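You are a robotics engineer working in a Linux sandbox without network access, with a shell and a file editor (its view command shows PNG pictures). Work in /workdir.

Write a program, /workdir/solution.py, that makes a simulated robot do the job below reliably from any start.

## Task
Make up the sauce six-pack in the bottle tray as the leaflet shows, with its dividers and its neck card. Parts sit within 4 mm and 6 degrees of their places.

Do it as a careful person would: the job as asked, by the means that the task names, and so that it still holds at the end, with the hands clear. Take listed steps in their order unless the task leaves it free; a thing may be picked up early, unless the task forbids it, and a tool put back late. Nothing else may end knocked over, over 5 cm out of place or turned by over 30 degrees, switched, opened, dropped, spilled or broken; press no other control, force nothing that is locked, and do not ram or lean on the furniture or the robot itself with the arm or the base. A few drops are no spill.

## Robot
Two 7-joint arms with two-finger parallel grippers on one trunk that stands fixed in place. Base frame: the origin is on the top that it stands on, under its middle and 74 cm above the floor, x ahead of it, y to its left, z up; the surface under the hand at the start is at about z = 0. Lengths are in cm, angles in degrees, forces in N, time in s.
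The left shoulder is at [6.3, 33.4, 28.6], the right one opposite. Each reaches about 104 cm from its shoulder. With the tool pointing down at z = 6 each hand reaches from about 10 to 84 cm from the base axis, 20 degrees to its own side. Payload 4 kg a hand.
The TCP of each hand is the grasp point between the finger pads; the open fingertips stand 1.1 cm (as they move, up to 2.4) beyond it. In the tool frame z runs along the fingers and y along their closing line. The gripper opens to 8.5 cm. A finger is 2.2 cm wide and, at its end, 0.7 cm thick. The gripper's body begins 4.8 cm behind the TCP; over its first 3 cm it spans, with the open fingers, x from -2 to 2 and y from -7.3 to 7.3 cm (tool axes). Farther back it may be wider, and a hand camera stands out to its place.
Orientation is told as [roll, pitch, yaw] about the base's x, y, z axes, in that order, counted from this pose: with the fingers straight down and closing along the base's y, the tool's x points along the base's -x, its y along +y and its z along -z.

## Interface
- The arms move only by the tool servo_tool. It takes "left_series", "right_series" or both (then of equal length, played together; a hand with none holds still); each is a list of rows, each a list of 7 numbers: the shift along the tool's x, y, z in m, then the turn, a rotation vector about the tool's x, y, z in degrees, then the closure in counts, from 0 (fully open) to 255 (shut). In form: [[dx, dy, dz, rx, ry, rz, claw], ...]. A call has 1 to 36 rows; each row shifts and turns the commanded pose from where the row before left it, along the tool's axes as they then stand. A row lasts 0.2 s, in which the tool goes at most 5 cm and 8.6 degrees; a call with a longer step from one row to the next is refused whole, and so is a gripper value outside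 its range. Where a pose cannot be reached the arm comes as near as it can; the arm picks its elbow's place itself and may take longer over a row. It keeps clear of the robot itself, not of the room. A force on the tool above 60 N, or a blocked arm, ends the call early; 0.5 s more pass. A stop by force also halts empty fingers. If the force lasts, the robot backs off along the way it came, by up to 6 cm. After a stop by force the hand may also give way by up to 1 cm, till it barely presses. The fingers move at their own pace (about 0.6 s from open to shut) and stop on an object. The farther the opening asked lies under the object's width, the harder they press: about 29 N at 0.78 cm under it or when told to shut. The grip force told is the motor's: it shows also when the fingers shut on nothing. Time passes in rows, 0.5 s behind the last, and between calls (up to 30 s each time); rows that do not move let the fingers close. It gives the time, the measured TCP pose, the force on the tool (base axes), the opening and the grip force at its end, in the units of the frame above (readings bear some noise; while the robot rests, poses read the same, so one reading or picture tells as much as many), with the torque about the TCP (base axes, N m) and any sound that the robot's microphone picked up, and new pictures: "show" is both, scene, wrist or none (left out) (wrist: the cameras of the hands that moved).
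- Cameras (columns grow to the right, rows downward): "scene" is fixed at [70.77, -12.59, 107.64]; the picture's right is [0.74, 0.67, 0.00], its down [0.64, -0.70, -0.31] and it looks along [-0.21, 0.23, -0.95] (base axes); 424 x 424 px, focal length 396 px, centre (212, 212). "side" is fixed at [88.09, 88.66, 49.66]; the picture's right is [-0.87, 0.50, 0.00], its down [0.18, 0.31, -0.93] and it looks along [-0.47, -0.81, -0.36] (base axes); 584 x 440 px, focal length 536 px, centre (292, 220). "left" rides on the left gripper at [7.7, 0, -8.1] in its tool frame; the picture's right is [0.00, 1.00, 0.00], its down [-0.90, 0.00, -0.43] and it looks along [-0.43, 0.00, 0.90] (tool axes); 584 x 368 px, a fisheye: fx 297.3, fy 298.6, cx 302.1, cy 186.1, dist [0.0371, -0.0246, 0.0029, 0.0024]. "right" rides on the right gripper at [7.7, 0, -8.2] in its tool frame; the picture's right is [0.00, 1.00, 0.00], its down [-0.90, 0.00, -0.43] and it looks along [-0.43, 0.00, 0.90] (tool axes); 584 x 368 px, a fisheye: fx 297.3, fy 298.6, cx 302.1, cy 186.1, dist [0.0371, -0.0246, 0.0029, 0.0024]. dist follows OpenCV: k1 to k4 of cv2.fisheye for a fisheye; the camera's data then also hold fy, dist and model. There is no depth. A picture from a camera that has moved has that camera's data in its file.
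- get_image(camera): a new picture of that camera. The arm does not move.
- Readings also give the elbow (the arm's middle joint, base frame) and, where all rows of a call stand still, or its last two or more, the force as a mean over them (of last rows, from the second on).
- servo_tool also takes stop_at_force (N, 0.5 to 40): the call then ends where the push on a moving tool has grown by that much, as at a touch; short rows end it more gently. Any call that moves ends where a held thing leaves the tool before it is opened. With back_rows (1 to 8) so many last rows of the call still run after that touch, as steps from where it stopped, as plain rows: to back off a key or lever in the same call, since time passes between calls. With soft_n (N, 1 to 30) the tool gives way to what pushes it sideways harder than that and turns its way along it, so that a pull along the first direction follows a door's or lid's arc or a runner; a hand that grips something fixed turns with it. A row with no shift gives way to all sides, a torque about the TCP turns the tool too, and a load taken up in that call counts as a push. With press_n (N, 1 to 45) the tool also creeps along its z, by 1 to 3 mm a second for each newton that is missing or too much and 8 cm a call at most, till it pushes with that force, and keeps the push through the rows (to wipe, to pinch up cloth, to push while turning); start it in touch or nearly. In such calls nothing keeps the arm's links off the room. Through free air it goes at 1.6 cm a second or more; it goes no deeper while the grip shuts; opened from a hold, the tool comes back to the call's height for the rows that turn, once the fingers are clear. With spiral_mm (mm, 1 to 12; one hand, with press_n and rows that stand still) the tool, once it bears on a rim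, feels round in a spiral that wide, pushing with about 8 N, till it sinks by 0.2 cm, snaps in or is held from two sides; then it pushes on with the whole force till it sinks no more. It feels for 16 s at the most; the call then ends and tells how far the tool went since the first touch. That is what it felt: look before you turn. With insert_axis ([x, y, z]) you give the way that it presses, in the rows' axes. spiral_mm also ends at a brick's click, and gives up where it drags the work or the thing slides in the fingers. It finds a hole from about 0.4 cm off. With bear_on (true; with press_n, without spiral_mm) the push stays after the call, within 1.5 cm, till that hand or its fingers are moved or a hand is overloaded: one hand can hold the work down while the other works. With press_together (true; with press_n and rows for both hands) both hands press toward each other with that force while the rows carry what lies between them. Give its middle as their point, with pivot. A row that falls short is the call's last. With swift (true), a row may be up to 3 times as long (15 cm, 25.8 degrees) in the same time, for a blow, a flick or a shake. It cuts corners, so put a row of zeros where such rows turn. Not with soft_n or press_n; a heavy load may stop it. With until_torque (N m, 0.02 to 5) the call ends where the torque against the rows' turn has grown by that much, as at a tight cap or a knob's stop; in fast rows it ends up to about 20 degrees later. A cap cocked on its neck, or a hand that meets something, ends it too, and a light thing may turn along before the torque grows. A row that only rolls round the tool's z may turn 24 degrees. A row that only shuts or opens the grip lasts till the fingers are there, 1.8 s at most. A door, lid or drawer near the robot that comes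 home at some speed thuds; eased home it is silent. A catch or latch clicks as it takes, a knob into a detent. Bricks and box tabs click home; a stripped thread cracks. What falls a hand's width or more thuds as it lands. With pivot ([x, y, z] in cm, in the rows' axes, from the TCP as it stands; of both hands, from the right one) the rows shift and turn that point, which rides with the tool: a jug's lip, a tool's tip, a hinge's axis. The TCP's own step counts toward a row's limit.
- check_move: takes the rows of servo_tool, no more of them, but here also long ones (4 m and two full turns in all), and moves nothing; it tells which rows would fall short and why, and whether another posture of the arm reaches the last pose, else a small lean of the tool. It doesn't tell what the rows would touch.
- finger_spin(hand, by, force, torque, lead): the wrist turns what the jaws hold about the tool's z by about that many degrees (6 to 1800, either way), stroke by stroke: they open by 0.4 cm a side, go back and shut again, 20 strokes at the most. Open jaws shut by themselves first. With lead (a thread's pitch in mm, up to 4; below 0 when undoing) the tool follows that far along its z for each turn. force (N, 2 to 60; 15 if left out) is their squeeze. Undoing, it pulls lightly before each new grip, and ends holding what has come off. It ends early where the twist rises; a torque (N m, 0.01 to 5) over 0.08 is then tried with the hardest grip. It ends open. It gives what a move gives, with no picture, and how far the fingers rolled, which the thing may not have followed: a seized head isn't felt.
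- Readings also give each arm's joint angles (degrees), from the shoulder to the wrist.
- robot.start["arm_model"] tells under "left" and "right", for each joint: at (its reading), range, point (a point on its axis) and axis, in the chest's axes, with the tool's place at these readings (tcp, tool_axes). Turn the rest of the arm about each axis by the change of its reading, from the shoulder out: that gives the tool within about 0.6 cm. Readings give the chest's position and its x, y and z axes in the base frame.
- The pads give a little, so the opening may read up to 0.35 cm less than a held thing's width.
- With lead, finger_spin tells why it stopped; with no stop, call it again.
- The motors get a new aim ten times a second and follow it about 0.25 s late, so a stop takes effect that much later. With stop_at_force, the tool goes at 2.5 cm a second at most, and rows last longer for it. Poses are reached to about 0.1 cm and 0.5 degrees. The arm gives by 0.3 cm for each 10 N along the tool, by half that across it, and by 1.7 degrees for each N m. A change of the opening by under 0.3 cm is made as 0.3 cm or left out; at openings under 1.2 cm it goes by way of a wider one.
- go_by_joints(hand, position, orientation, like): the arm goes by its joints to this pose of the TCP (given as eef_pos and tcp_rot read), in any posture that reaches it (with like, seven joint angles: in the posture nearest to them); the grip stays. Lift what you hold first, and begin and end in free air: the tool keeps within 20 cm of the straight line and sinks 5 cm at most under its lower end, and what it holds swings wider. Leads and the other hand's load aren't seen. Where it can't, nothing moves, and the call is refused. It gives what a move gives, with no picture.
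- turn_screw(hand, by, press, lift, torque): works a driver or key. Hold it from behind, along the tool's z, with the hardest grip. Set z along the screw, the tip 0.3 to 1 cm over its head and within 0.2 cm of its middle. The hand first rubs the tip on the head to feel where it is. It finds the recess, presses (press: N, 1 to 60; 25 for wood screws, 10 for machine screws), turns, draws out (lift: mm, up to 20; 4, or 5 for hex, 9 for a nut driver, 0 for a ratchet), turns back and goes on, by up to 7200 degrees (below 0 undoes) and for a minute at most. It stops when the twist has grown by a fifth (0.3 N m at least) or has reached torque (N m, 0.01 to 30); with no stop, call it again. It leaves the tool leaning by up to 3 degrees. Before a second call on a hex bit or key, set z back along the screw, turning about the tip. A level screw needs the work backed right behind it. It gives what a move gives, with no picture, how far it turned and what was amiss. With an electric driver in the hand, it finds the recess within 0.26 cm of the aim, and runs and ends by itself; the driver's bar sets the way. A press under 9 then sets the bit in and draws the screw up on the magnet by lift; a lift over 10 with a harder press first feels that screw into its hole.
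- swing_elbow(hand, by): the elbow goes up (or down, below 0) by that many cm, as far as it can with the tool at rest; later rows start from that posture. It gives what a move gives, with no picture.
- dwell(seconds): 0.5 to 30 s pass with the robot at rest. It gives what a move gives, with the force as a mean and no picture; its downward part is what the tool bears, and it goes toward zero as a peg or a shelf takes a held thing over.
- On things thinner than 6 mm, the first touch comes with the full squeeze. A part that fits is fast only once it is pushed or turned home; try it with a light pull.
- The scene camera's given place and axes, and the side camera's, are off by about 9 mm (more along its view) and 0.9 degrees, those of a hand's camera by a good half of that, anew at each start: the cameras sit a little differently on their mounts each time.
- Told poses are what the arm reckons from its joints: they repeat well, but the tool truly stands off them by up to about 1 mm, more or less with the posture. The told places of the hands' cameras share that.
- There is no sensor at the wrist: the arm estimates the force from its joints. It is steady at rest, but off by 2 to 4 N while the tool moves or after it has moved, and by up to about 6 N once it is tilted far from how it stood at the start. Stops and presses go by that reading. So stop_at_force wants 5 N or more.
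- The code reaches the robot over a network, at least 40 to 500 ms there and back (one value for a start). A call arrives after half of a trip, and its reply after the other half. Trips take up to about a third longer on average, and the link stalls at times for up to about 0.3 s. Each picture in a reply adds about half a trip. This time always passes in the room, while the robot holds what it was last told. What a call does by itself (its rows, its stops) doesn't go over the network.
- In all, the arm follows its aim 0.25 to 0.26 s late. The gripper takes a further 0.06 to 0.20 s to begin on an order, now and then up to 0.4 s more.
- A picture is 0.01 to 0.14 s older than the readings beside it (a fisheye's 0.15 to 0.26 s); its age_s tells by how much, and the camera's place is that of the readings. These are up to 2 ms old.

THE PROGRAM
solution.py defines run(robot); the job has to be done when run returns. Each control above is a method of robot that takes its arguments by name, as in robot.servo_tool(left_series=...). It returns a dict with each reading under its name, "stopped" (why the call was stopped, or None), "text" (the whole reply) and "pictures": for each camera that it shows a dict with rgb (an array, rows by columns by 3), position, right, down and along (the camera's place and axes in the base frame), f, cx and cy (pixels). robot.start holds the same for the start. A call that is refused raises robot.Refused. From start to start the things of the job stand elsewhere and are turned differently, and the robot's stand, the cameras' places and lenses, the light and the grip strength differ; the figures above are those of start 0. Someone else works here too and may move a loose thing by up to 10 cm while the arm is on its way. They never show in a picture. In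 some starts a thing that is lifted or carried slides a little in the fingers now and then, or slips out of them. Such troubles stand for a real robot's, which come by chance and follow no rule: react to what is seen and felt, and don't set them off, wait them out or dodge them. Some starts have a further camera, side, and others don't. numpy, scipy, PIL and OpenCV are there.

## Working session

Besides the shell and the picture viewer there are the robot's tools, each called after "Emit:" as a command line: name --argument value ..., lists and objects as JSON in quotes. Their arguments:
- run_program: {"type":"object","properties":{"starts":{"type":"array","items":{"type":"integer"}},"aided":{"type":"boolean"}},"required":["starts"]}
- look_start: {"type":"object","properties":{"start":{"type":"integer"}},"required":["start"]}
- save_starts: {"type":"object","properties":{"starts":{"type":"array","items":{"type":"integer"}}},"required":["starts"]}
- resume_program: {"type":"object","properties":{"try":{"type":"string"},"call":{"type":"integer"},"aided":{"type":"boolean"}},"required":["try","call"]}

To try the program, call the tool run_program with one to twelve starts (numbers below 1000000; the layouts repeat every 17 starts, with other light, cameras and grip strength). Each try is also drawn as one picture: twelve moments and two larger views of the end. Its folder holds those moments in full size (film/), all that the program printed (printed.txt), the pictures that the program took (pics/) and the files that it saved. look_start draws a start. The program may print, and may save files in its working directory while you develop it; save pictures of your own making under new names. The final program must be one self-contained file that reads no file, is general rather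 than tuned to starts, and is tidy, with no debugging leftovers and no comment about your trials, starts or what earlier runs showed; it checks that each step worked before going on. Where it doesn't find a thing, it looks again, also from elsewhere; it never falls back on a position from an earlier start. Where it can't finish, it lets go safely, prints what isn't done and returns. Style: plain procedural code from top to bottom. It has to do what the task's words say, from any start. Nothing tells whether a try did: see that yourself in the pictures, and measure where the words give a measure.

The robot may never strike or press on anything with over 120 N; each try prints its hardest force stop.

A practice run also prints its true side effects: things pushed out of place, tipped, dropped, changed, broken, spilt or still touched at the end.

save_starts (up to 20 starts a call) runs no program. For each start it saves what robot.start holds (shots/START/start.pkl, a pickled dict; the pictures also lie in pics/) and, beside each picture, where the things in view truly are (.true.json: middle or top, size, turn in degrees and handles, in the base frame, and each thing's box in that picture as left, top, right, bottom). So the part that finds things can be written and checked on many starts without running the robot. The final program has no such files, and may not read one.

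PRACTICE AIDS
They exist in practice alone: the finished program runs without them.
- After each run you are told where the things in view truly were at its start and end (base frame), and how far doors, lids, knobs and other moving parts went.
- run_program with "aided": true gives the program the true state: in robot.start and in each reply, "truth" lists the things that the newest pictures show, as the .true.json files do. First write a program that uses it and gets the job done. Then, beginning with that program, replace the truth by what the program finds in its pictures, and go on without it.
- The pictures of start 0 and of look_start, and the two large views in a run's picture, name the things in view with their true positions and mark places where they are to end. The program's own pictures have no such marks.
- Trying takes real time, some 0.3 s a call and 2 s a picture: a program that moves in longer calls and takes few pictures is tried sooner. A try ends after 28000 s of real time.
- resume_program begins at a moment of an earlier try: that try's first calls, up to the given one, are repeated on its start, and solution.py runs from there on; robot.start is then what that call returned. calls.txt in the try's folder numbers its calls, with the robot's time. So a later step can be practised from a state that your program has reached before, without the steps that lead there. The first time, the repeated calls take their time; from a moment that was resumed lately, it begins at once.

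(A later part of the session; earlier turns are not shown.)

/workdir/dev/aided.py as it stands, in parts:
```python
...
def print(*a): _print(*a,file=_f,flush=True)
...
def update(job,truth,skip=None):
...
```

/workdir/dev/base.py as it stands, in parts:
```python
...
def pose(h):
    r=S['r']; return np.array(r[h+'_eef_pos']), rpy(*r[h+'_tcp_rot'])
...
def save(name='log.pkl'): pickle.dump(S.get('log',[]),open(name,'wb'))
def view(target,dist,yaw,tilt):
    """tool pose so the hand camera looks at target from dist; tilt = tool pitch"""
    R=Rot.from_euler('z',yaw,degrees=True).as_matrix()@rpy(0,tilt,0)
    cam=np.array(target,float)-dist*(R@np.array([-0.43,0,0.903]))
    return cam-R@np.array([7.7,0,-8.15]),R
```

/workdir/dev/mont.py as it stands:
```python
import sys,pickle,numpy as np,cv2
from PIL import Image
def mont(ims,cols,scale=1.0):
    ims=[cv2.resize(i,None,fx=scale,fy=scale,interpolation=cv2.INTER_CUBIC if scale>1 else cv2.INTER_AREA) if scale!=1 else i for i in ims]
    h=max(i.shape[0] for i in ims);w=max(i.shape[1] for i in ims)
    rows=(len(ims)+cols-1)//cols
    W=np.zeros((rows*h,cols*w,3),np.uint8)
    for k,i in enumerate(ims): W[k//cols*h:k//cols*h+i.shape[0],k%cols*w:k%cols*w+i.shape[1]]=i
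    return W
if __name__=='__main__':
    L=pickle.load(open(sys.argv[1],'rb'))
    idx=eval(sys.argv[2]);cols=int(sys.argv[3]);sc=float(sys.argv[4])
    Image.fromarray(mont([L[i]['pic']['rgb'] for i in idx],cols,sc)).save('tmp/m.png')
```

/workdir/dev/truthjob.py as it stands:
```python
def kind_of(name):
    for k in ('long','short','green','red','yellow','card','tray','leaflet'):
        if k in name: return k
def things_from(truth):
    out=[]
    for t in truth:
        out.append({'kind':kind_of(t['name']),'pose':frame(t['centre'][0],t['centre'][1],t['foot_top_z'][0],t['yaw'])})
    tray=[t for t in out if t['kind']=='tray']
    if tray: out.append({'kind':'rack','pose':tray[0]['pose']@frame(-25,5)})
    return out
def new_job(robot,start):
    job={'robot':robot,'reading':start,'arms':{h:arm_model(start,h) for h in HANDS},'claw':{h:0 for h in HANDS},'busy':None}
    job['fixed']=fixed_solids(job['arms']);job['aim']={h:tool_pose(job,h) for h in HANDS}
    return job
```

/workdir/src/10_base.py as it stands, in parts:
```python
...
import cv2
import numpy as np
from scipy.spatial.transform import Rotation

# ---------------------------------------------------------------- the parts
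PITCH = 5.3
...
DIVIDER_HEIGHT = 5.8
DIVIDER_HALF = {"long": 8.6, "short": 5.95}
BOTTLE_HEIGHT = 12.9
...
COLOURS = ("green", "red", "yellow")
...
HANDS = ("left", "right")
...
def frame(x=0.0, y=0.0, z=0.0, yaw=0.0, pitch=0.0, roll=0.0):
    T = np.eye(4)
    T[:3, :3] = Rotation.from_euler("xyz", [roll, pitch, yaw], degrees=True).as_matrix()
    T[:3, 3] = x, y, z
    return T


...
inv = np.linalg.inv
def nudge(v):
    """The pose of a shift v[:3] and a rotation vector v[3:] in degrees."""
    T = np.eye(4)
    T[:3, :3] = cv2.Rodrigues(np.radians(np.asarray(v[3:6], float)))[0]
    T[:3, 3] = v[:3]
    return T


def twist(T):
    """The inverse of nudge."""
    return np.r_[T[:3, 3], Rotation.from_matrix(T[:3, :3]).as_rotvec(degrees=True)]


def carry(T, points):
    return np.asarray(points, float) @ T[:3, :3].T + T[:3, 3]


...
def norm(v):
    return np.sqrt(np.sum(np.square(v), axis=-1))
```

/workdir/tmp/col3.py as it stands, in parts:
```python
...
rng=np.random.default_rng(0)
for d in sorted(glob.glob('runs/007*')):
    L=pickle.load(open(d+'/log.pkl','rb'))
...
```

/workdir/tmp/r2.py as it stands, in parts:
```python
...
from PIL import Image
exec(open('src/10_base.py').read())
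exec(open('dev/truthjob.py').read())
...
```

View /workdir/tmp/m.png

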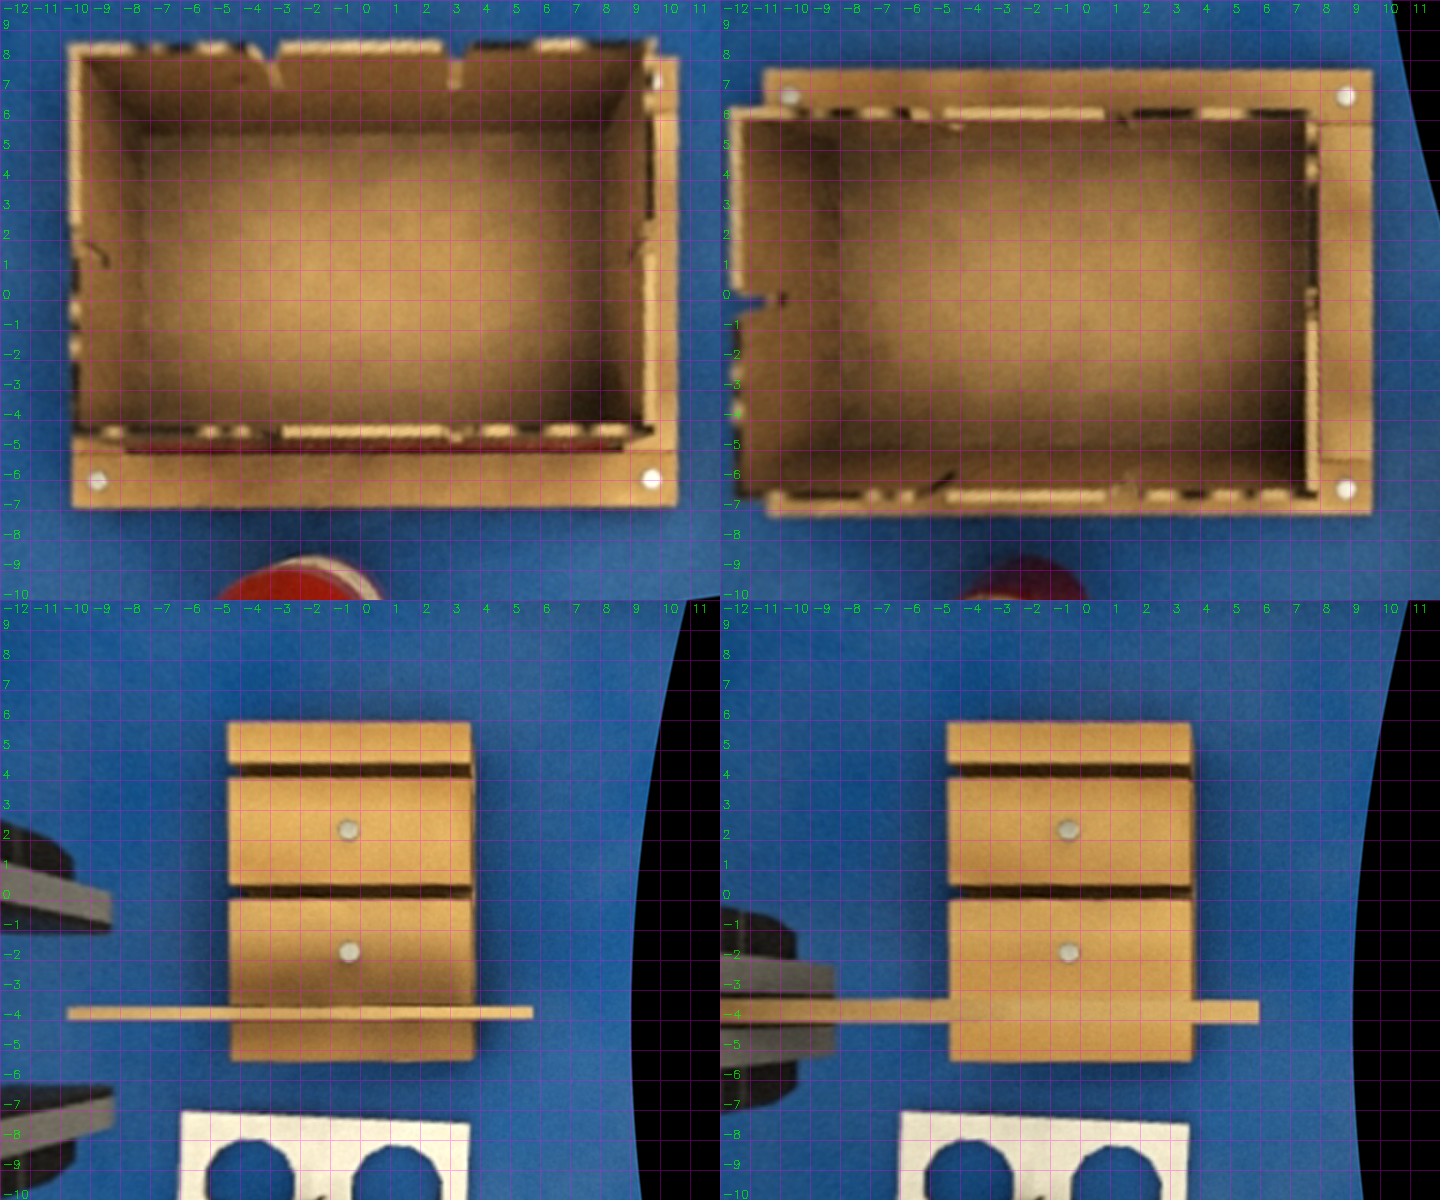

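```bash
cd /workdir && cat > src/15_shapes.py <<'E'


# ---------------------------------------------------------------- shapes

def slab(*sections):
    """The corners of a convex piece, from its level sections (half length, half width, height)."""
    return np.array([(a * x, b * y, z) for x, y, z in sections for a in (-1, 1) for b in (-1, 1)], float)


def lathe(*sections):
    """Points on a convex round piece, from its sections (radius, height)."""
    return np.array([(r * np.cos(a), r * np.sin(a), z) for r, z in sections for a in np.radians(range(0, 360, 15))])


def divider_shape(half):
    body = half - 0.9
    return [slab((body - 0.4, 0.15, 0), (body, 0.15, 0.8), (body, 0.15, 3.2)),
            slab((half, 0.15, 3.1), (half, 0.15, DIVIDER_HEIGHT))]


def make_shapes():
    """Each kind of thing as a union of convex pieces."""
    bottle = [lathe((D['b0'], 0), (D['br'], D['b0z']), (D['br'], D['bz']), (D['sr'], D['sz']), (D['nr'], D['nz'])), lathe((D['nr'], 9), (D['nr'], 11.5)),
              lathe((D['cr'], D['cz']), (D['cr'], BOTTLE_HEIGHT))]
    board = carry(frame(0, D['ly'], 0, roll=-D['la']), slab((D['lw'], D['lt'], 0), (D['lw'], D['lt'], D['lh'])))
    return {
        "tray": [slab((D['fx'], D['fy'], 0), (D['fx'], D['fy'], D['fz'])), slab((D['tx'], D['ty'], 0), (D['tx'], D['ty'], D['tz']))],
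        "rack": [slab((D['rx'], D['ry'], 0), (D['rx'], D['ry'], D['rz']))],
        "card": [slab((D['cx'], D['cy'], 0), (D['cx'], D['cy'], 0.3)), slab((5, 0.15, 0.3), (4.5, 0.15, 5.6), (3.7, 0.15, 6.4))],
        "leaflet": [board],
        **{kind: divider_shape(half) for kind, half in DIVIDER_HALF.items()},
        **{colour: bottle for colour in COLOURS}}

D=dict(b0=2.1,b0z=0.25,br=2.3,bz=7.3,sr=1.9,sz=8.4,nr=1.05,nz=9.6,cr=1.3,cz=11.0,ly=-9.65,la=36,lw=21,lt=0.1,lh=32.7,fx=10.1,fy=7.45,fz=0.8,tx=8.1,ty=5.45,tz=5.2,rx=4,ry=5.6,rz=2.0,cx=7.8,cy=5.15,hr=1.6)
SHAPES = make_shapes()
HOLES = {"card": [lathe((1.6, 0.15)) + (x, y, 0) for x in (-PITCH, 0, PITCH) for y in (-PITCH / 2, PITCH / 2)]}
E
cat > src/30_vision.py <<'E'


# ---------------------------------------------------------------- pictures

DARK, TABLE, BROWN, PALE, GREEN, RED, YELLOW = range(7)
OWN_COLOURS = {"tray": (BROWN, RED), "rack": (BROWN,), "long": (PALE, BROWN), "short": (PALE, BROWN), "card": (PALE,),
               "leaflet": (PALE,), "green": (GREEN,), "red": (RED,), "yellow": (YELLOW,)}


def colour_labels(rgb):
    hue, saturation, value = cv2.split(cv2.cvtColor(cv2.GaussianBlur(rgb, (0, 0), 0.6), cv2.COLOR_RGB2HSV))
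    hue = (hue + 60) % 360 - 60
    table = (hue > 175) & (hue < 260) & (saturation > 0.3) & (value > 0.1)
    return np.select(
        [table, (value < 0.08) | ((value < 0.26) & (saturation < 0.5)), saturation < 0.35,
         (hue < 17) | (hue > 260), hue > 68, (hue > 33) & (saturation > 0.76 - 0.012 * (hue - 35)), saturation > 0.46],
        [TABLE, DARK, PALE, RED, GREEN, YELLOW, BROWN], PALE).astype(np.uint8)


def make_view(picture, mount):
    """A picture with its colour labels. mount is the correction of its camera's told pose."""
    told = np.eye(4)
    told[:3, :3] = Rotation.from_matrix(np.array([picture[k] for k in ("right", "down", "along")]).T).as_matrix()
    told[:3, 3] = picture["position"]
    rgb = np.asarray(picture["rgb"], np.float32) / 255
    return {"told": told, "mount": mount, "rgb": rgb, "labels": colour_labels(rgb),
            "focal": np.array([picture["f"], picture.get("fy", picture["f"])]),
            "centre": np.array([picture["cx"], picture["cy"]]) - D_PIX,
            "fisheye": picture["dist"] if picture.get("model") == "fisheye" else None}

D_PIX = 0.0

def camera_pose(view):
    return view["told"] @ nudge(view["mount"])


def pixels(view, local):
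    """Where points in the camera's frame show in its picture."""
    flat, depth = local[..., :2], local[..., 2:]
    if view["fisheye"] is None:
        return view["centre"] + view["focal"] * flat / np.maximum(depth, 1e-3)
    out = norm(flat)[..., None] + 1e-9
    angle = np.minimum(np.arctan2(out, depth), 1.5)
    angle = angle * np.polyval([*view["fisheye"][::-1], 1], angle ** 2)
    return view["centre"] + view["focal"] * flat * angle / out


def project(view, points):
    return pixels(view, carry(inv(camera_pose(view)), points))


def labels_at(view, spots):
    height, width = view["labels"].shape
    u, v = np.moveaxis(np.rint(np.clip(spots, -1, 1e4)).astype(int), -1, 0)
    inside = (u >= 0) & (u < width) & (v >= 0) & (v < height)
    return np.where(inside, view["labels"][v * inside, u * inside], DARK)


# ---------------------------------------------------------------- outlines

def outline(view, kind, T, spacing=3.0):
    """Points along a thing's silhouette and a step outward from each, both in the thing's frame."""
    eye = carry(inv(T), camera_pose(view)[:3, 3])
    pieces, holes = SHAPES[kind], HOLES.get(kind, [])
    sight = np.concatenate(pieces) - eye
    sight = (sight / norm(sight)[:, None]).mean(0)
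    axes = np.linalg.svd(sight[None])[2][1:]

    def flatten(points):
        return (points - eye) @ axes.T / np.maximum((points - eye) @ sight, 1e-3)[:, None]

    hulls = [p[cv2.convexHull(1e3 * flatten(p).astype(np.float32), returnPoints=False)[:, 0]] for p in pieces + holes]
    sides = [np.roll(flatten(hull), -1, 0) - flatten(hull) for hull in hulls]
    normals = [side[:, ::-1] * (1, -1) / (norm(side)[:, None] + 1e-12) for side in sides]
    points, outward = [], []
    for i, hull in enumerate(hulls):
        along = np.roll(hull, -1, 0) - hull
        ends = np.r_[0, np.cumsum(norm(np.cross(along, hull - eye)) / norm(hull - eye) ** 2 * view["focal"][0])]
        marks = np.arange(spacing / 2, ends[-1], spacing)
        edge = np.searchsorted(ends, marks) - 1
        p = hull[edge] + along[edge] * ((marks - ends[edge]) / np.diff(ends)[edge])[:, None]
        across = np.cross(along[edge], p - eye)
        across *= (np.sign(np.sum(across * (normals[i][edge] @ axes), 1)) / (norm(across) + 1e-12))[:, None]
        free = np.ones(len(p), bool)
        for k in range(i >= len(pieces), len(pieces)):
            if k != i:
                free &= ((flatten(p)[:, None] - flatten(hulls[k])) * normals[k]).sum(2).max(1) > 0.004
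        points.append(p[free])
        outward.append(across[free] * (1 if i < len(pieces) else -1))
    return np.concatenate(points), np.concatenate(outward)


def find_edges(view, kind, spots, normals, reach):
    """How far along its normal each spot is from the nearest edge of such a thing; NaN without one."""
    steps = np.arange(-reach - 2, reach + 3)
    grid = spots[:, None] + normals[:, None] * steps[:, None]
    labels = labels_at(view, grid)
    table, own = labels == TABLE, np.isin(labels, OWN_COLOURS[kind])
    if kind in COLOURS:
        beyond = table | (labels == BROWN) & (kind != "yellow") | (labels > PALE) & ~own
        own |= (labels == PALE) & np.roll(table, -3, 1)
    else:
        beyond = table
    edge = (own[:, 1:-3] | own[:, :-4]) & ~beyond[:, 1:-3] & ~beyond[:, 2:-2] & beyond[:, 3:-1] & beyond[:, 4:]
    offsets = steps[2:-2][np.argmin(np.where(edge, np.abs(steps[2:-2] + 0.5), 1e3), 1)] + 0.5
    for _ in range(2):
        grid = spots[:, None] + normals[:, None] * (offsets[:, None] + np.linspace(-2, 2, 9))[..., None]
        profile = cv2.remap(view["rgb"], grid.astype(np.float32), None, cv2.INTER_LINEAR)
        inner, outer = profile[:, 0], profile[:, -1]
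        other = outer - inner * (np.sum(outer * inner, 1) / (np.sum(inner * inner, 1) + 1e-6))[:, None]
        share = np.sum(profile * other[:, None], 2) / (np.sum(other * other, 1) + 1e-6)[:, None]
        offsets = offsets + 2.25 - 0.5 * np.clip(share, 0, 1).sum(1)
    return np.where(edge.any(1), offsets, np.nan)


def sightings(view, thing, reach):
    """Compare a thing's silhouette with a picture.

    Returns the misses in pixels, and how they change with a nudge of the thing and of the camera.
    """
    points, outward = outline(view, thing["kind"], thing["pose"])
    into = inv(camera_pose(view)) @ thing["pose"]
    local, outward_local = carry(into, points), outward @ into[:3, :3].T
    spots = pixels(view, local)
    seen = (local[:, 2] > 1) & np.all((spots > 3) & (spots < np.array(view["labels"].shape[::-1]) - 4), 1)
    if not seen.any():
        return np.zeros(0), np.zeros((0, 6)), np.zeros((0, 6)), points[seen]
    points, local, spots, outward_local = points[seen], local[seen], spots[seen], outward_local[seen]
    tangent = pixels(view, local + 1e-3 * np.cross(outward_local, local) / norm(local)[:, None]) - spots
    normals = tangent[:, ::-1] * (1, -1) / (norm(tangent)[:, None] + 1e-12)
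    gain = np.sum((pixels(view, local + 1e-3 * outward_local) - spots) * normals, 1) / 1e-3
    misses = find_edges(view, thing["kind"], spots, normals * np.sign(gain)[:, None], reach)
    pull = outward_local * np.abs(gain)[:, None]
    own_pull = pull @ into[:3, :3]
    return (misses, np.c_[own_pull, np.radians(np.cross(points, own_pull))],
            -np.c_[pull, np.radians(np.cross(local, pull))], points)
E
cat > dev/lib.py <<'E'
import sys,pickle,glob,time
sys.path.insert(0,'/workdir/dev')
from mont import mont
from PIL import Image
for f in sorted(glob.glob('/workdir/src/*.py')): exec(compile(open(f).read(),f,'exec'))
exec(open('/workdir/dev/truthjob.py').read())
def show(ims,cols,scale=1.0,name='tmp/m.png'): Image.fromarray(mont(ims,cols,scale)).save(name)
def draw(view,things,reach=4,S=2):
    im=cv2.resize((view['rgb']*255).astype(np.uint8),None,fx=S,fy=S,interpolation=cv2.INTER_CUBIC)
    for t in things:
        m,_,_,P=sightings(view,t,reach)
        for uv,e in zip(project(view,carry(t['pose'],P)),m):
            c=(255,0,255) if np.isnan(e) else (0,255,0) if abs(e)<1 else (255,128,0)
            cv2.circle(im,tuple(np.rint((uv+.5)*S-.5).astype(int).tolist()),1,c,-1)
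    return im
E
cat > tmp/t1.py <<'E'
exec(open('dev/lib.py').read())
L=pickle.load(open('runs/007_start1/log.pkl','rb'))
ims=[]
for i in(2,3,7,11):
    v=make_view(L[i]['pic'],np.zeros(6));th=things_from(L[i]['truth'])
    t0=time.time()
    ims.append(draw(v,th,10,1.5));print(time.time()-t0,[t['kind'] for t in th])
pal=np.array([(0,0,0),(0,0,255),(140,80,20),(255,255,255),(0,200,0),(255,0,0),(255,255,0)],np.uint8)
for i in(2,7): ims.append(cv2.resize(pal[make_view(L[i]['pic'],np.zeros(6))['labels']],None,fx=1.5,fy=1.5,interpolation=0))
show(ims,2)
E
python3 tmp/t1.py
```

```text
0.02704477310180664 ['long', 'short', 'short', 'red', 'red', 'green', 'green', 'yellow', 'yellow', 'card', 'leaflet', 'tray', 'rack']
0.014862298965454102 ['long', 'short', 'short', 'red', 'red', 'green', 'green', 'yellow', 'yellow', 'card', 'leaflet']
0.021455764770507812 ['long', 'short', 'short', 'red', 'red', 'green', 'green', 'yellow', 'yellow', 'card', 'tray', 'leaflet', 'rack']
0.017514467239379883 ['long', 'short', 'short', 'red', 'red', 'green', 'green', 'yellow', 'yellow', 'card', 'leaflet', 'tray', 'rack']
```

View /workdir/tmp/m.png

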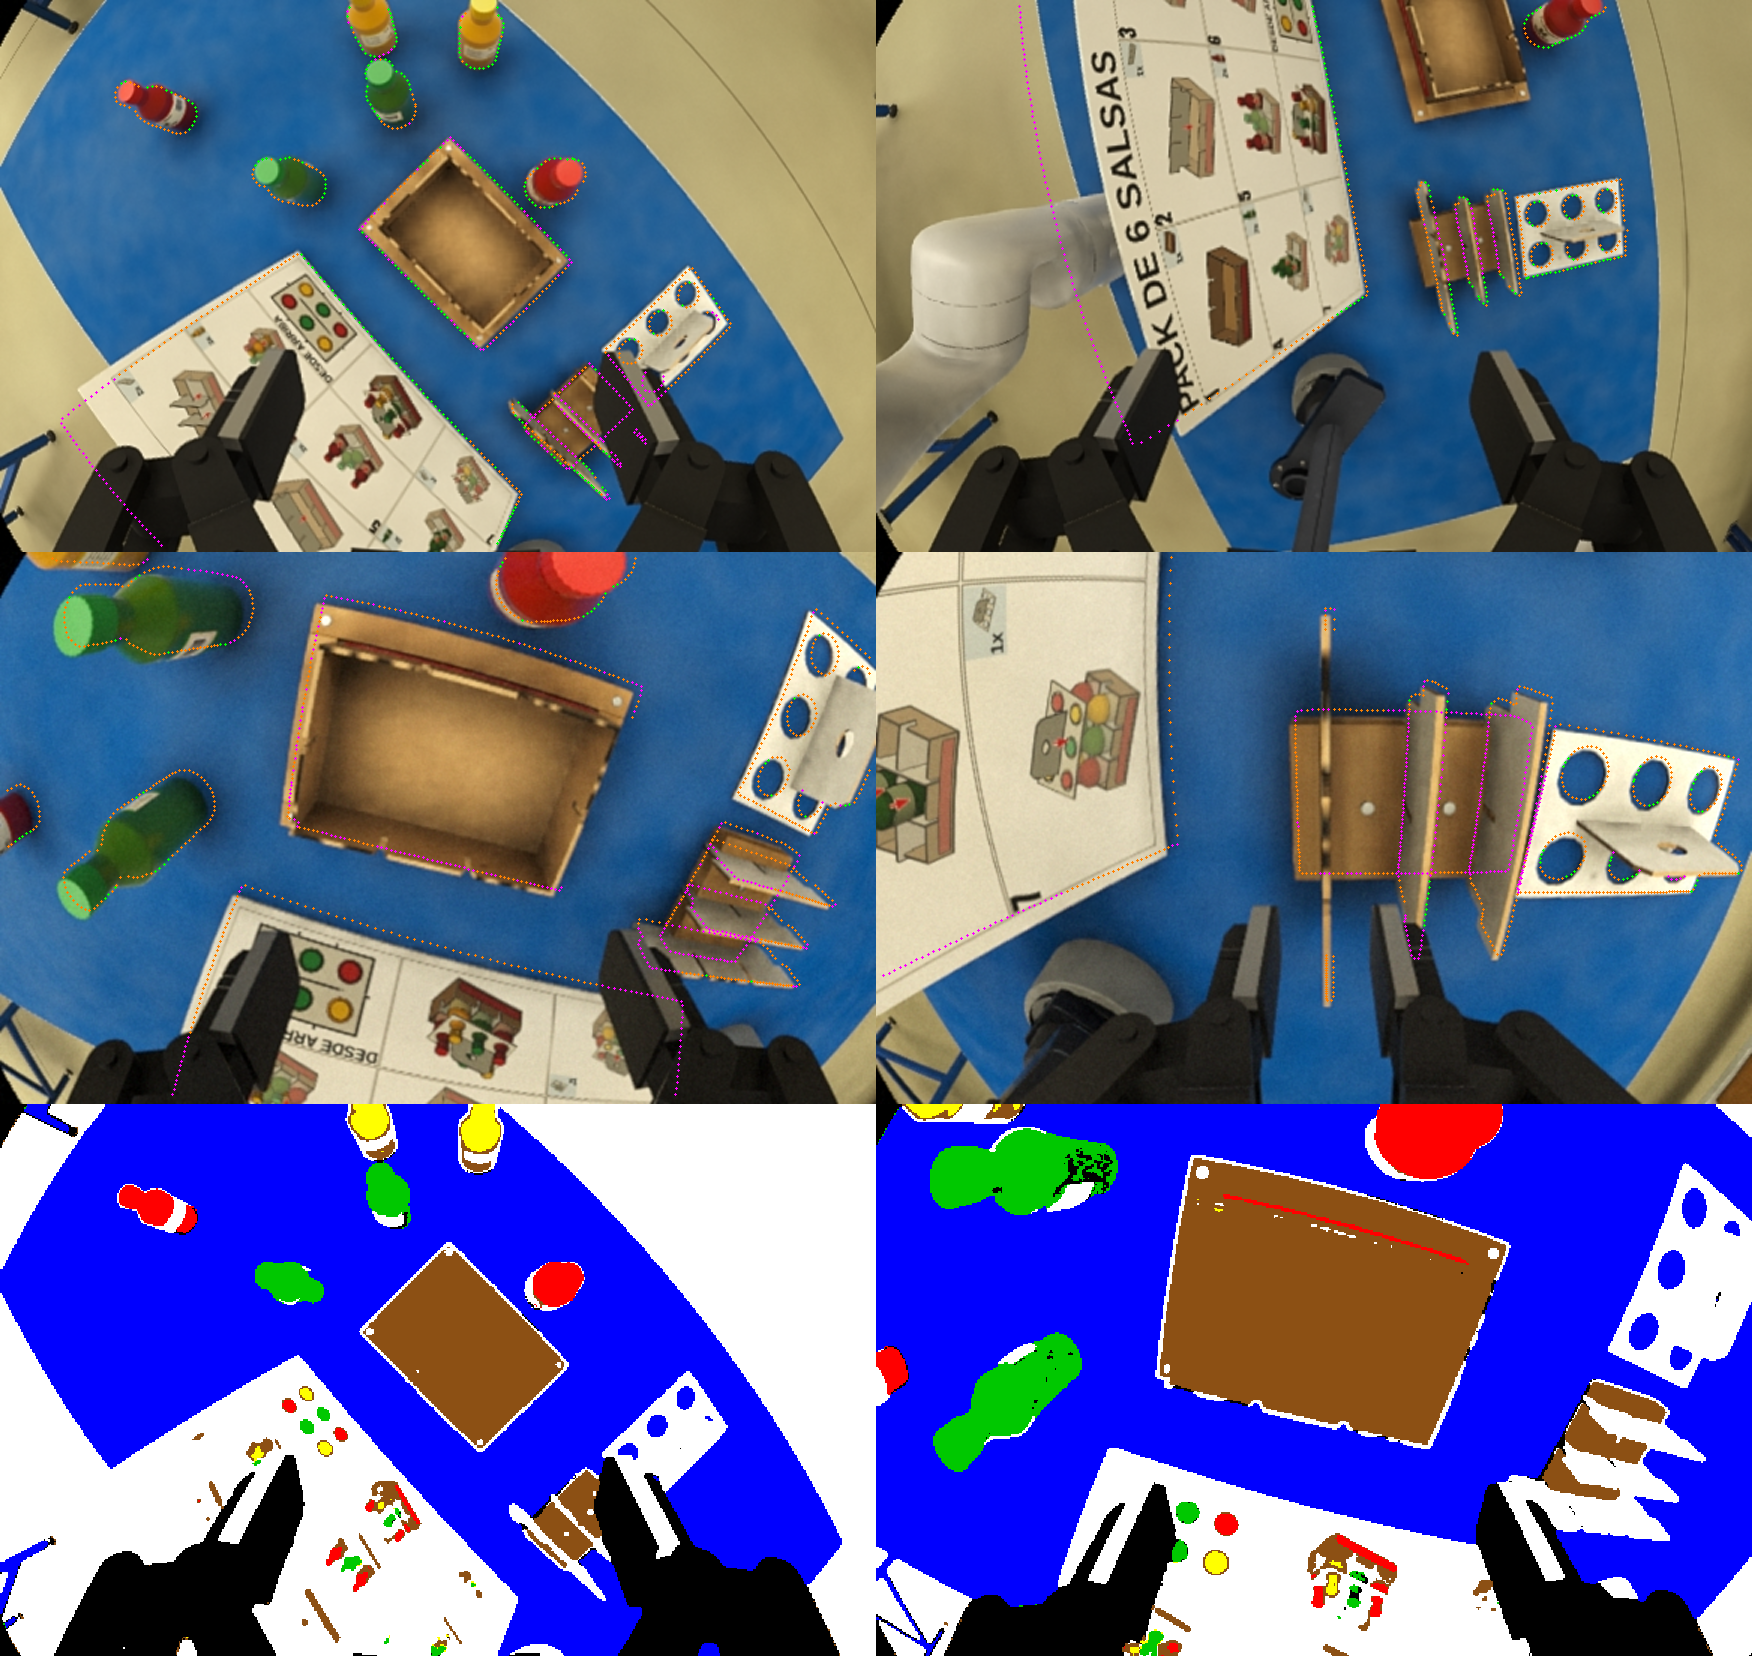

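```bash
cd /workdir && python3 - <<'E'
s=open('src/30_vision.py').read()
s=s.replace("""    steps = np.arange(-reach - 2, reach + 3)""","""    steps = np.arange(-reach - 4, reach + 3)""")
s=s.replace("""    edge = (own[:, 1:-3] | own[:, :-4]) & ~beyond[:, 1:-3] & ~beyond[:, 2:-2] & beyond[:, 3:-1] & beyond[:, 4:]
    offsets = steps[2:-2][np.argmin(np.where(edge, np.abs(steps[2:-2] + 0.5), 1e3), 1)] + 0.5
""","""    own, beyond = (sliding_window_view(a, 7, 1) for a in (own, beyond))
    edge = own[..., :4].any(2) & np.all(beyond[..., 3:] == (False, False, True, True), 2)
    offsets = steps[4:-2][np.argmin(np.where(edge, np.abs(steps[4:-2]), 1e3), 1)] + 0.0
""")
s+='''

MOUNT_DOUBT = np.array([0.5, 0.5, 0.5, 0.6, 0.6, 0.6])
POSTURE_DOUBT = np.array([0.04, 0.04, 0.04, 0.05, 0.05, 0.05])
ON_TABLE = np.array([2, 2, 0, 0, 0, 10])


def fit(views, things, doubts, reaches=(8, 4, 2), mounts=()):
    """Nudge things, and the given camera mounts, until the silhouettes lie on the pictures' edges.

    doubts tells for each thing how far its pose may be off. Returns each thing's count of edge points that agree.
    """
    prior = np.concatenate([*doubts, *[MOUNT_DOUBT] * len(mounts), *[POSTURE_DOUBT] * len(views)]) + 1e-6
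    state = np.concatenate([np.zeros(6 * len(things)), *mounts, np.zeros(6 * len(views))])
    blocks = np.arange(len(state)).reshape(-1, 6)
    poses = [thing["pose"] for thing in things]
    for reach in reaches:
        rows, misses, owners = [], [], []
        for v, view in enumerate(views):
            for t, thing in enumerate(things):
                miss, by_thing, by_camera, _ = sightings(view, thing, reach)
                row = np.zeros((len(miss), len(state)))
                row[:, blocks[t]], row[:, blocks[v - len(views)]] = by_thing, by_camera
                for m, mount in enumerate(mounts):
                    if mount is view["mount"]:
                        row[:, blocks[len(things) + m]] = by_camera
                found = ~np.isnan(miss)
                rows.append(row[found])
                misses.append(miss[found])
                owners += [t] * found.sum()
        rows, misses = np.concatenate(rows), np.concatenate(misses)
        state[6 * (len(things) + len(mounts)):] = 0
        left = misses
        for scale in np.array([2, 1, 0.5, 0.3, 0.3]) * reach:
            weighted = rows.T / (1 + (left / scale) ** 2) ** 2 / (0.3 * reach) ** 2
            step = np.linalg.solve(weighted @ rows + np.diag(prior ** -2), weighted @ misses - state * prior ** -2)
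            left = misses - rows @ step
        state += step
        for t, thing in enumerate(things):
            thing["pose"] = poses[t] @ nudge(state[blocks[t]])
        for m, mount in enumerate(mounts):
            mount[:] = state[blocks[len(things) + m]]
    fit.left = left; fit.owners = np.array(owners); fit.state = state
    return np.bincount(np.array(owners, int)[np.abs(left) < 1], minlength=len(things))
'''
open('src/30_vision.py','w').write(s)
s=open('src/10_base.py').read()
s=s.replace("import numpy as np\n","import numpy as np\nfrom numpy.lib.stride_tricks import sliding_window_view\n")
open('src/10_base.py','w').write(s)
s=open('src/15_shapes.py').read()
s=s.replace("la=36,lw=21,lt=0.1,lh=32.7","la=30,lw=21,lt=0.1,lh=30.2")
open('src/15_shapes.py','w').write(s)
E
cat > tmp/t2.py <<'E'
exec(open('dev/lib.py').read())
np.set_printoptions(precision=2,suppress=True,linewidth=160)
for d in sorted(glob.glob('runs/007*')):
    L=pickle.load(open(d+'/log.pkl','rb'))
    for h in HANDS:
        ls=[l for l in L if l['tag']=='tray' and l['cam']==h]
        if not ls or any(l['tag']=='after' for l in L[:[x is ls[0] for x in L].index(True)]): continue
        m=np.zeros(6);V=[make_view(l['pic'],m) for l in ls]
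        tray=[t for l in ls for t in things_from(l['truth']) if t['kind']=='tray'][0];T0=tray['pose']
        t0=time.time()
        n=fit(V,[tray],[ON_TABLE],(12,6,3,2,2),[m])
        print(d[9:],h,n,len(fit.left),'rms',fit.left[abs(fit.left)<1].std().round(2),fit.left[abs(fit.left)<1].mean().round(2),'tray',twist(inv(T0)@tray['pose'])[[0,1,5]],'mount',m,round(time.time()-t0,2))
E
python3 tmp/t2.py
```

```text
start1 left [747] 768 rms 0.34 0.04 tray [ 0.18 -0.    0.1 ] mount [ 0.07 -0.31 -0.05  0.29  0.57  0.27] 0.04
start10 left [783] 813 rms 0.33 0.04 tray [-0.04 -0.06  0.18] mount [-0.27 -0.65 -1.6   0.47  0.28  0.44] 0.04
start13 left [771] 781 rms 0.33 0.02 tray [-0.05 -0.1   0.42] mount [ 0.21  0.15 -0.36 -0.41  0.17  0.04] 0.04
start14 left [834] 853 rms 0.3 0.02 tray [-0.    0.18  0.35] mount [-0.21 -0.09  0.33  0.22 -0.23 -0.28] 0.04
start3 right [799] 818 rms 0.33 0.04 tray [ 0.06 -0.07  0.42] mount [ 0.01 -0.    0.2   0.08  0.31  0.16] 0.03
start4 left [637] 658 rms 0.29 0.02 tray [-0.05  0.01  0.13] mount [ 0.05 -0.21 -0.54  0.08 -0.13 -0.08] 0.03
start5 left [858] 901 rms 0.32 0.03 tray [-0.03 -0.12  0.66] mount [-0.31 -0.47  1.47  0.27  0.6   0.26] 0.04
start6 left [724] 745 rms 0.32 0.05 tray [-0.07  0.11  0.11] mount [-0.39  0.1  -1.3  -0.3   0.24  0.2 ] 0.03
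start7 left [834] 854 rms 0.3 0.04 tray [-0.12 -0.1   0.18] mount [ 0.48  0.44 -0.03 -0.35 -0.51 -0.22] 0.03
start8 right [804] 815 rms 0.33 0.04 tray [ 0.1  -0.03  0.35] mount [ 0.41 -0.07 -1.21 -0.37 -0.05 -0.11] 0.03
```

```bash
cd /workdir && cat > tmp/t3.py <<'E'
exec(open('dev/lib.py').read())
np.set_printoptions(precision=2,suppress=True,linewidth=180)
runs=[]
for d in sorted(glob.glob('runs/007*')):
    L=pickle.load(open(d+'/log.pkl','rb'))
    first=[l['tag'] for l in L].index('grip')
    ls=L[:first]
    M={c:np.zeros(6) for c in('left','right','scene')}
    V=[make_view(l['pic'],M[l['cam']]) for l in ls]
    th=[]
    for l in ls:
        for t in things_from(l['truth']):
            if not any(t['kind']==u['kind'] and norm(t['pose'][:3,3]-u['pose'][:3,3])<1 for u in th): th.append(t)
    for t in th: t['T0']=t['pose'].copy()
    runs.append((d,V,M,th))
MOUNT_DOUBT[:]=[.6,.6,1.2,.7,.7,.7]
keys=[k for k in D if k not in('lt','hr')]
for it in range(6):
    SHAPES.update(make_shapes())
    J_={}
    for k in keys:
        D[k]+=1e-3;J_[k]=make_shapes();D[k]-=1e-3
    H=np.zeros((len(keys)+1,)*2);g=np.zeros(len(keys)+1);allr={}
    for d,V,M,th in runs:
        ms=list(M.values())
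        doubts=[ON_TABLE]*len(th)
        if it==0: fit(V,[t for t in th if t['kind'] in('tray','card')+COLOURS],[ON_TABLE*.05]*sum(t['kind'] in('tray','card')+COLOURS for t in th),(12,6,3),ms)
        fit(V,th,doubts,(8,4,2) if it==0 else (3,2),ms)
        n=6*(len(th)+3+len(V));rows=[];ms_=[]
        for v,view in enumerate(V):
            for t,thing in enumerate(th):
                miss,a,b,P=sightings(view,thing,4 if thing['kind']!='leaflet' or it>1 else 12)
                ok=~np.isnan(miss);miss,a,b,P=miss[ok],a[ok],b[ok],P[ok]
                if not len(miss): continue
                row=np.zeros((len(miss),n+len(keys)+1))
                row[:,6*t:6*t+6]=a;m=[x is view['mount'] for x in ms].index(True)
                row[:,6*(len(th)+m):6*(len(th)+m)+6]=b;row[:,6*(len(th)+3+v):6*(len(th)+3+v)+6]=b
                u=a[:,:3];S=SHAPES[thing['kind']]
                h=np.array([(u@p.T).max(1) for p in S]);e=np.abs(h-(u*P).sum(1));pi=e.argmin(0);on=e.min(0)<.05
                for j,k in enumerate(keys):
                    h2=np.array([(u@p.T).max(1) for p in J_[k][thing['kind']]])
                    row[:,n+j]=((h2-h)[pi,np.arange(len(pi))])/1e-3*on
                row[:,-1]=1
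                rows.append(row);ms_.append(miss);allr.setdefault(thing['kind'],[]).append(miss)
        A=np.concatenate(rows);y=np.concatenate(ms_)
        w=1/(1+((y-np.median(y))/(1.0 if it>1 else 3))**2)**2/.36
        N=(A.T*w)@A;r=(A.T*w)@y
        prior=np.concatenate([*doubts,*[MOUNT_DOUBT]*3,*[POSTURE_DOUBT]*len(V)])+1e-6
        N[:n,:n]+=np.diag(prior**-2)
        X=np.linalg.solve(N[:n,:n],np.c_[N[:n,n:],r[:n]])
        H+=N[n:,n:]-N[n:,:n]@X[:,:-1];g+=r[n:]-N[n:,:n]@X[:,-1]
    H+=np.eye(len(H))*30
    s=np.linalg.solve(H,g)
    for k,x in zip(keys,s): D[k]+=x
    print(it,'bias',s[-1].round(2),{k:round(float(D[k]),2) for k in keys})
    print({k:(np.median(np.concatenate(v)).round(2).item(),np.median(np.abs(np.concatenate(v))).round(2).item()) for k,v in allr.items()})
for d,V,M,th in runs:
    print(d,M)
    print('  ',[(t['kind'],twist(inv(t['T0'])@t['pose'])[[0,1,5]].round(2).tolist()) for t in th if t['kind'] not in COLOURS])
pickle.dump(D,open('tmp/D.pkl','wb'))
E
time python3 tmp/t3.py
```

```text
0 bias 0.31 {'b0': 2.12, 'b0z': 0.19, 'br': 2.22, 'bz': 7.61, 'sr': 1.92, 'sz': 8.32, 'nr': 1.06, 'nz': 9.63, 'cr': 1.25, 'cz': 11.16, 'ly': -9.65, 'la': 29.84, 'lw': 21.19, 'lh': 30.52, 'fx': 10.09, 'fy': 7.44, 'fz': 0.63, 'tx': 8.11, 'ty': 5.45, 'tz': 5.1, 'rx': 4.02, 'ry': 5.6, 'rz': 1.87, 'cx': 7.83, 'cy': 5.18}
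{'long': (0.18, 0.41), 'short': (0.25, 0.44), 'red': (-0.27, 0.49), 'green': (-0.48, 0.66), 'yellow': (0.06, 0.43), 'card': (0.42, 0.47), 'leaflet': (0.36, 0.62), 'tray': (-0.15, 0.3), 'rack': (0.02, 0.35)}
1 bias 0.32 {'b0': 2.12, 'b0z': 0.21, 'br': 2.21, 'bz': 7.73, 'sr': 1.85, 'sz': 8.4, 'nr': 1.07, 'nz': 9.66, 'cr': 1.24, 'cz': 11.23, 'ly': -9.65, 'la': 29.82, 'lw': 21.21, 'lh': 30.55, 'fx': 10.09, 'fy': 7.44, 'fz': 0.62, 'tx': 8.12, 'ty': 5.46, 'tz': 5.08, 'rx': 4.02, 'ry': 5.6, 'rz': 1.86, 'cx': 7.83, 'cy': 5.18}
{'long': (0.19, 0.39), 'short': (0.22, 0.46), 'red': (0.04, 0.43), 'green': (-0.17, 0.59), 'yellow': (0.41, 0.48), 'card': (0.35, 0.43), 'leaflet': (-0.02, 0.41), 'tray': (0.0, 0.27), 'rack': (0.12, 0.36)}
2 bias 0.27 {'b0': 2.13, 'b0z': 0.24, 'br': 2.21, 'bz': 7.72, 'sr': 1.86, 'sz': 8.37, 'nr': 1.06, 'nz': 9.69, 'cr': 1.24, 'cz': 11.24, 'ly': -9.64, 'la': 29.74, 'lw': 21.21, 'lh': 30.56, 'fx': 10.09, 'fy': 7.44, 'fz': 0.62, 'tx': 8.12, 'ty': 5.46, 'tz': 5.08, 'rx': 4.02, 'ry': 5.6, 'rz': 1.86, 'cx': 7.83, 'cy': 5.18}
{'long': (0.2, 0.39), 'short': (0.21, 0.47), 'red': (0.09, 0.44), 'green': (-0.14, 0.58), 'yellow': (0.45, 0.51), 'card': (0.35, 0.43), 'leaflet': (-0.07, 0.41), 'tray': (0.02, 0.28), 'rack': (0.12, 0.36)}
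3 bias 0.27 {'b0': 2.13, 'b0z': 0.28, 'br': 2.21, 'bz': 7.72, 'sr': 1.89, 'sz': 8.33, 'nr': 1.06, 'nz': 9.7, 'cr': 1.24, 'cz': 11.26, 'ly': -9.64, 'la': 29.7, 'lw': 21.2, 'lh': 30.57, 'fx': 10.09, 'fy': 7.44, 'fz': 0.62, 'tx': 8.12, 'ty': 5.46, 'tz': 5.08, 'rx': 4.02, 'ry': 5.6, 'rz': 1.86, 'cx': 7.83, 'cy': 5.18}
{'long': (0.18, 0.38), 'short': (0.22, 0.46), 'red': (0.09, 0.44), 'green': (-0.13, 0.58), 'yellow': (0.46, 0.51), 'card': (0.35, 0.43), 'leaflet': (-0.06, 0.39), 'tray': (0.02, 0.27), 'rack': (0.12, 0.36)}
4 bias 0.27 {'b0': 2.13, 'b0z': 0.36, 'br': 2.21, 'bz': 7.72, 'sr': 1.84, 'sz': 8.4, 'nr': 1.06, 'nz': 9.7, 'cr': 1.24, 'cz': 11.26, 'ly': -9.63, 'la': 29.67, 'lw': 21.2, 'lh': 30.58, 'fx': 10.09, 'fy': 7.44, 'fz': 0.62, 'tx': 8.12, 'ty': 5.46, 'tz': 5.08, 'rx': 4.02, 'ry': 5.6, 'rz': 1.86, 'cx': 7.83, 'cy': 5.18}
{'long': (0.18, 0.38), 'short': (0.21, 0.45), 'red': (0.1, 0.44), 'green': (-0.14, 0.58), 'yellow': (0.45, 0.51), 'card': (0.34, 0.43), 'leaflet': (-0.03, 0.39), 'tray': (0.01, 0.27), 'rack': (0.12, 0.36)}
5 bias 0.27 {'b0': 2.13, 'b0z': 0.48, 'br': 2.21, 'bz': 7.71, 'sr': 1.81, 'sz': 8.46, 'nr': 1.06, 'nz': 9.71, 'cr': 1.24, 'cz': 11.26, 'ly': -9.63, 'la': 29.66, 'lw': 21.2, 'lh': 30.58, 'fx': 10.09, 'fy': 7.44, 'fz': 0.62, 'tx': 8.12, 'ty': 5.46, 'tz': 5.08, 'rx': 4.02, 'ry': 5.6, 'rz': 1.86, 'cx': 7.84, 'cy': 5.18}
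{'long': (0.18, 0.38), 'short': (0.21, 0.45), 'red': (0.09, 0.43), 'green': (-0.13, 0.57), 'yellow': (0.46, 0.51), 'card': (0.34, 0.43), 'leaflet': (-0.02, 0.38), 'tray': (0.01, 0.26), 'rack': (0.12, 0.36)}
runs/007_start1 {'left': array([ 0.01, -0.36,  0.07,  0.27,  0.61,  0.36]), 'right': array([-0.06,  0.28, -0.51,  0.21,  0.14, -0.25]), 'scene': array([ 0.4 , -0.18,  0.04,  0.44, -0.67, -0.35])}
   [('long', [0.18, -0.02, -0.07]), ('short', [0.19, 0.05, 0.2]), ('short', [0.18, -0.07, 0.04]), ('card', [-0.01, -0.23, 0.37]), ('leaflet', [0.13, 0.19, -0.26]), ('tray', [0.16, 0.01, -0.01]), ('rack', [0.16, 0.05, 0.14])]
runs/007_start10 {'left': array([-0.23, -0.81, -1.45,  0.28,  0.2 ,  0.6 ]), 'right': array([ 0.07,  0.09,  0.15,  0.01, -0.27, -0.4 ]), 'scene': array([-0.15,  0.84, -1.61, -0.26,  0.06, -0.38])}
   [('long', [0.01, -0.06, -0.24]), ('short', [0.03, -0.04, -0.24]), ('short', [-0.02, -0.06, -0.14]), ('card', [0.03, 0.01, -0.31]), ('leaflet', [-0.1, 0.02, 0.28]), ('tray', [-0.03, -0.08, -0.01]), ('rack', [0.05, -0.04, -0.05])]
runs/007_start13 {'left': array([ 0.32,  0.15, -0.17, -0.34, -0.13,  0.53]), 'right': array([ 0.32, -0.48,  0.46, -0.05, -0.45, -0.23]), 'scene': array([-0.57, -1.17, -0.94, -0.19,  0.17, -0.76])}
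   [('long', [0.04, 0.05, -0.18]), ('short', [0.01, -0.01, -0.32]), ('short', [0.02, 0.02, -0.12]), ('card', [0.05, -0.02, -0.12]), ('tray', [-0.04, -0.12, -0.14]), ('rack', [0.01, -0.03, -0.24]), ('leaflet', [0.04, 0.06, -0.02])]
runs/007_start14 {'left': array([-0.25, -0.18,  0.48,  0.14, -0.18, -0.04]), 'right': array([-0.15,  0.31, -0.34, -0.05, -0.18, -0.35]), 'scene': array([-0.86,  0.41,  0.88, -0.14, -0.1 , -1.07])}
   [('long', [0.04, 0.1, 0.08]), ('short', [0.04, 0.1, 0.04]), ('short', [0.0, 0.09, 0.1]), ('card', [-0.19, 0.12, 0.34]), ('tray', [0.02, 0.17, 0.13]), ('rack', [0.04, 0.11, 0.21]), ('leaflet', [-0.08, 0.28, 0.46])]
runs/007_start3 {'left': array([ 0.52,  0.3 , -0.14,  0.15,  0.14, -0.08]), 'right': array([0.04, 0.08, 0.37, 0.3 , 0.14, 0.47]), 'scene': array([ 0.49,  0.68,  0.37, -0.59,  0.2 , -0.01])}
   [('long', [0.09, -0.1, 0.05]), ('short', [0.08, -0.08, 0.21]), ('short', [0.07, -0.09, 0.1]), ('card', [-0.03, 0.11, 0.08]), ('leaflet', [-0.03, 0.01, 0.18]), ('tray', [0.05, -0.06, 0.06]), ('rack', [0.08, -0.08, 0.23])]
runs/007_start4 {'left': array([-0.06, -0.25, -0.35,  0.15,  0.03,  0.11]), 'right': array([ 0.21, -0.01,  1.18, -0.59,  0.34,  0.12]), 'scene': array([-0.11,  0.85, -1.71, -0.02,  1.05, -0.83])}
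   [('long', [-0.04, -0.06, -0.07]), ('short', [-0.1, -0.08, 0.14]), ('short', [-0.11, -0.05, 0.12]), ('card', [-0.03, 0.05, 0.07]), ('leaflet', [-0.13, 0.08, 0.41]), ('tray', [-0.07, -0.02, 0.07]), ('rack', [-0.07, -0.0, 0.1])]
runs/007_start5 {'left': array([-0.28, -0.6 ,  1.64,  0.1 ,  0.41,  0.82]), 'right': array([ 0.12, -0.35,  0.4 , -0.23,  0.22, -0.11]), 'scene': array([-0.58, -0.01, -0.21, -0.05, -1.15,  0.53])}
   [('long', [0.06, -0.14, 0.07]), ('short', [0.06, -0.1, -0.08]), ('short', [0.03, -0.13, 0.08]), ('card', [-0.06, -0.09, -0.39]), ('leaflet', [-0.13, -0.01, -0.41]), ('tray', [-0.01, -0.13, 0.07]), ('rack', [0.07, -0.11, -0.03])]
runs/007_start6 {'left': array([-0.43, -0.03, -1.11, -0.48,  0.27,  0.31]), 'right': array([ 0.24, -0.17, -0.28, -0.21, -0.28,  0.2 ]), 'scene': array([ 0.38,  0.39,  0.24, -0.11, -1.1 ,  0.42])}
   [('long', [0.09, 0.02, -0.11]), ('short', [0.09, 0.11, -0.22]), ('short', [0.07, 0.13, -0.19]), ('card', [-0.13, 0.18, 0.3]), ('leaflet', [0.02, 0.23, -0.5]), ('tray', [-0.05, 0.09, 0.03]), ('rack', [0.06, 0.09, -0.11])]
runs/007_start7 {'left': array([ 0.46,  0.35,  0.14, -0.47, -0.55, -0.01]), 'right': array([-0.22, -0.18, -0.16, -0.24,  0.25,  0.07]), 'scene': array([-0.73,  0.66, -1.51,  0.96,  0.33, -1.05])}
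   [('long', [-0.02, -0.06, -0.2]), ('short', [-0.02, -0.05, -0.25]), ('short', [-0.06, -0.06, -0.14]), ('card', [0.01, 0.04, -0.19]), ('leaflet', [-0.17, 0.02, 0.03]), ('tray', [-0.1, -0.09, -0.03]), ('rack', [-0.01, -0.06, -0.13])]
runs/007_start8 {'left': array([-0.16, -0.  ,  0.09,  0.61, -0.17,  0.33]), 'right': array([ 0.46, -0.17, -1.06, -0.48, -0.17,  0.26]), 'scene': array([-0.05,  0.27, -0.98, -0.77,  1.16,  0.25])}
   [('long', [0.13, -0.04, -0.09]), ('short', [0.13, -0.02, 0.06]), ('short', [0.12, -0.04, -0.02]), ('card', [-0.11, -0.01, 0.35]), ('tray', [0.09, -0.05, -0.03]), ('leaflet', [0.12, 0.13, -0.15]), ('rack', [0.13, -0.02, -0.05])]
real	0m40.802s
user	1m6.361s
sys	0m0.483s
```

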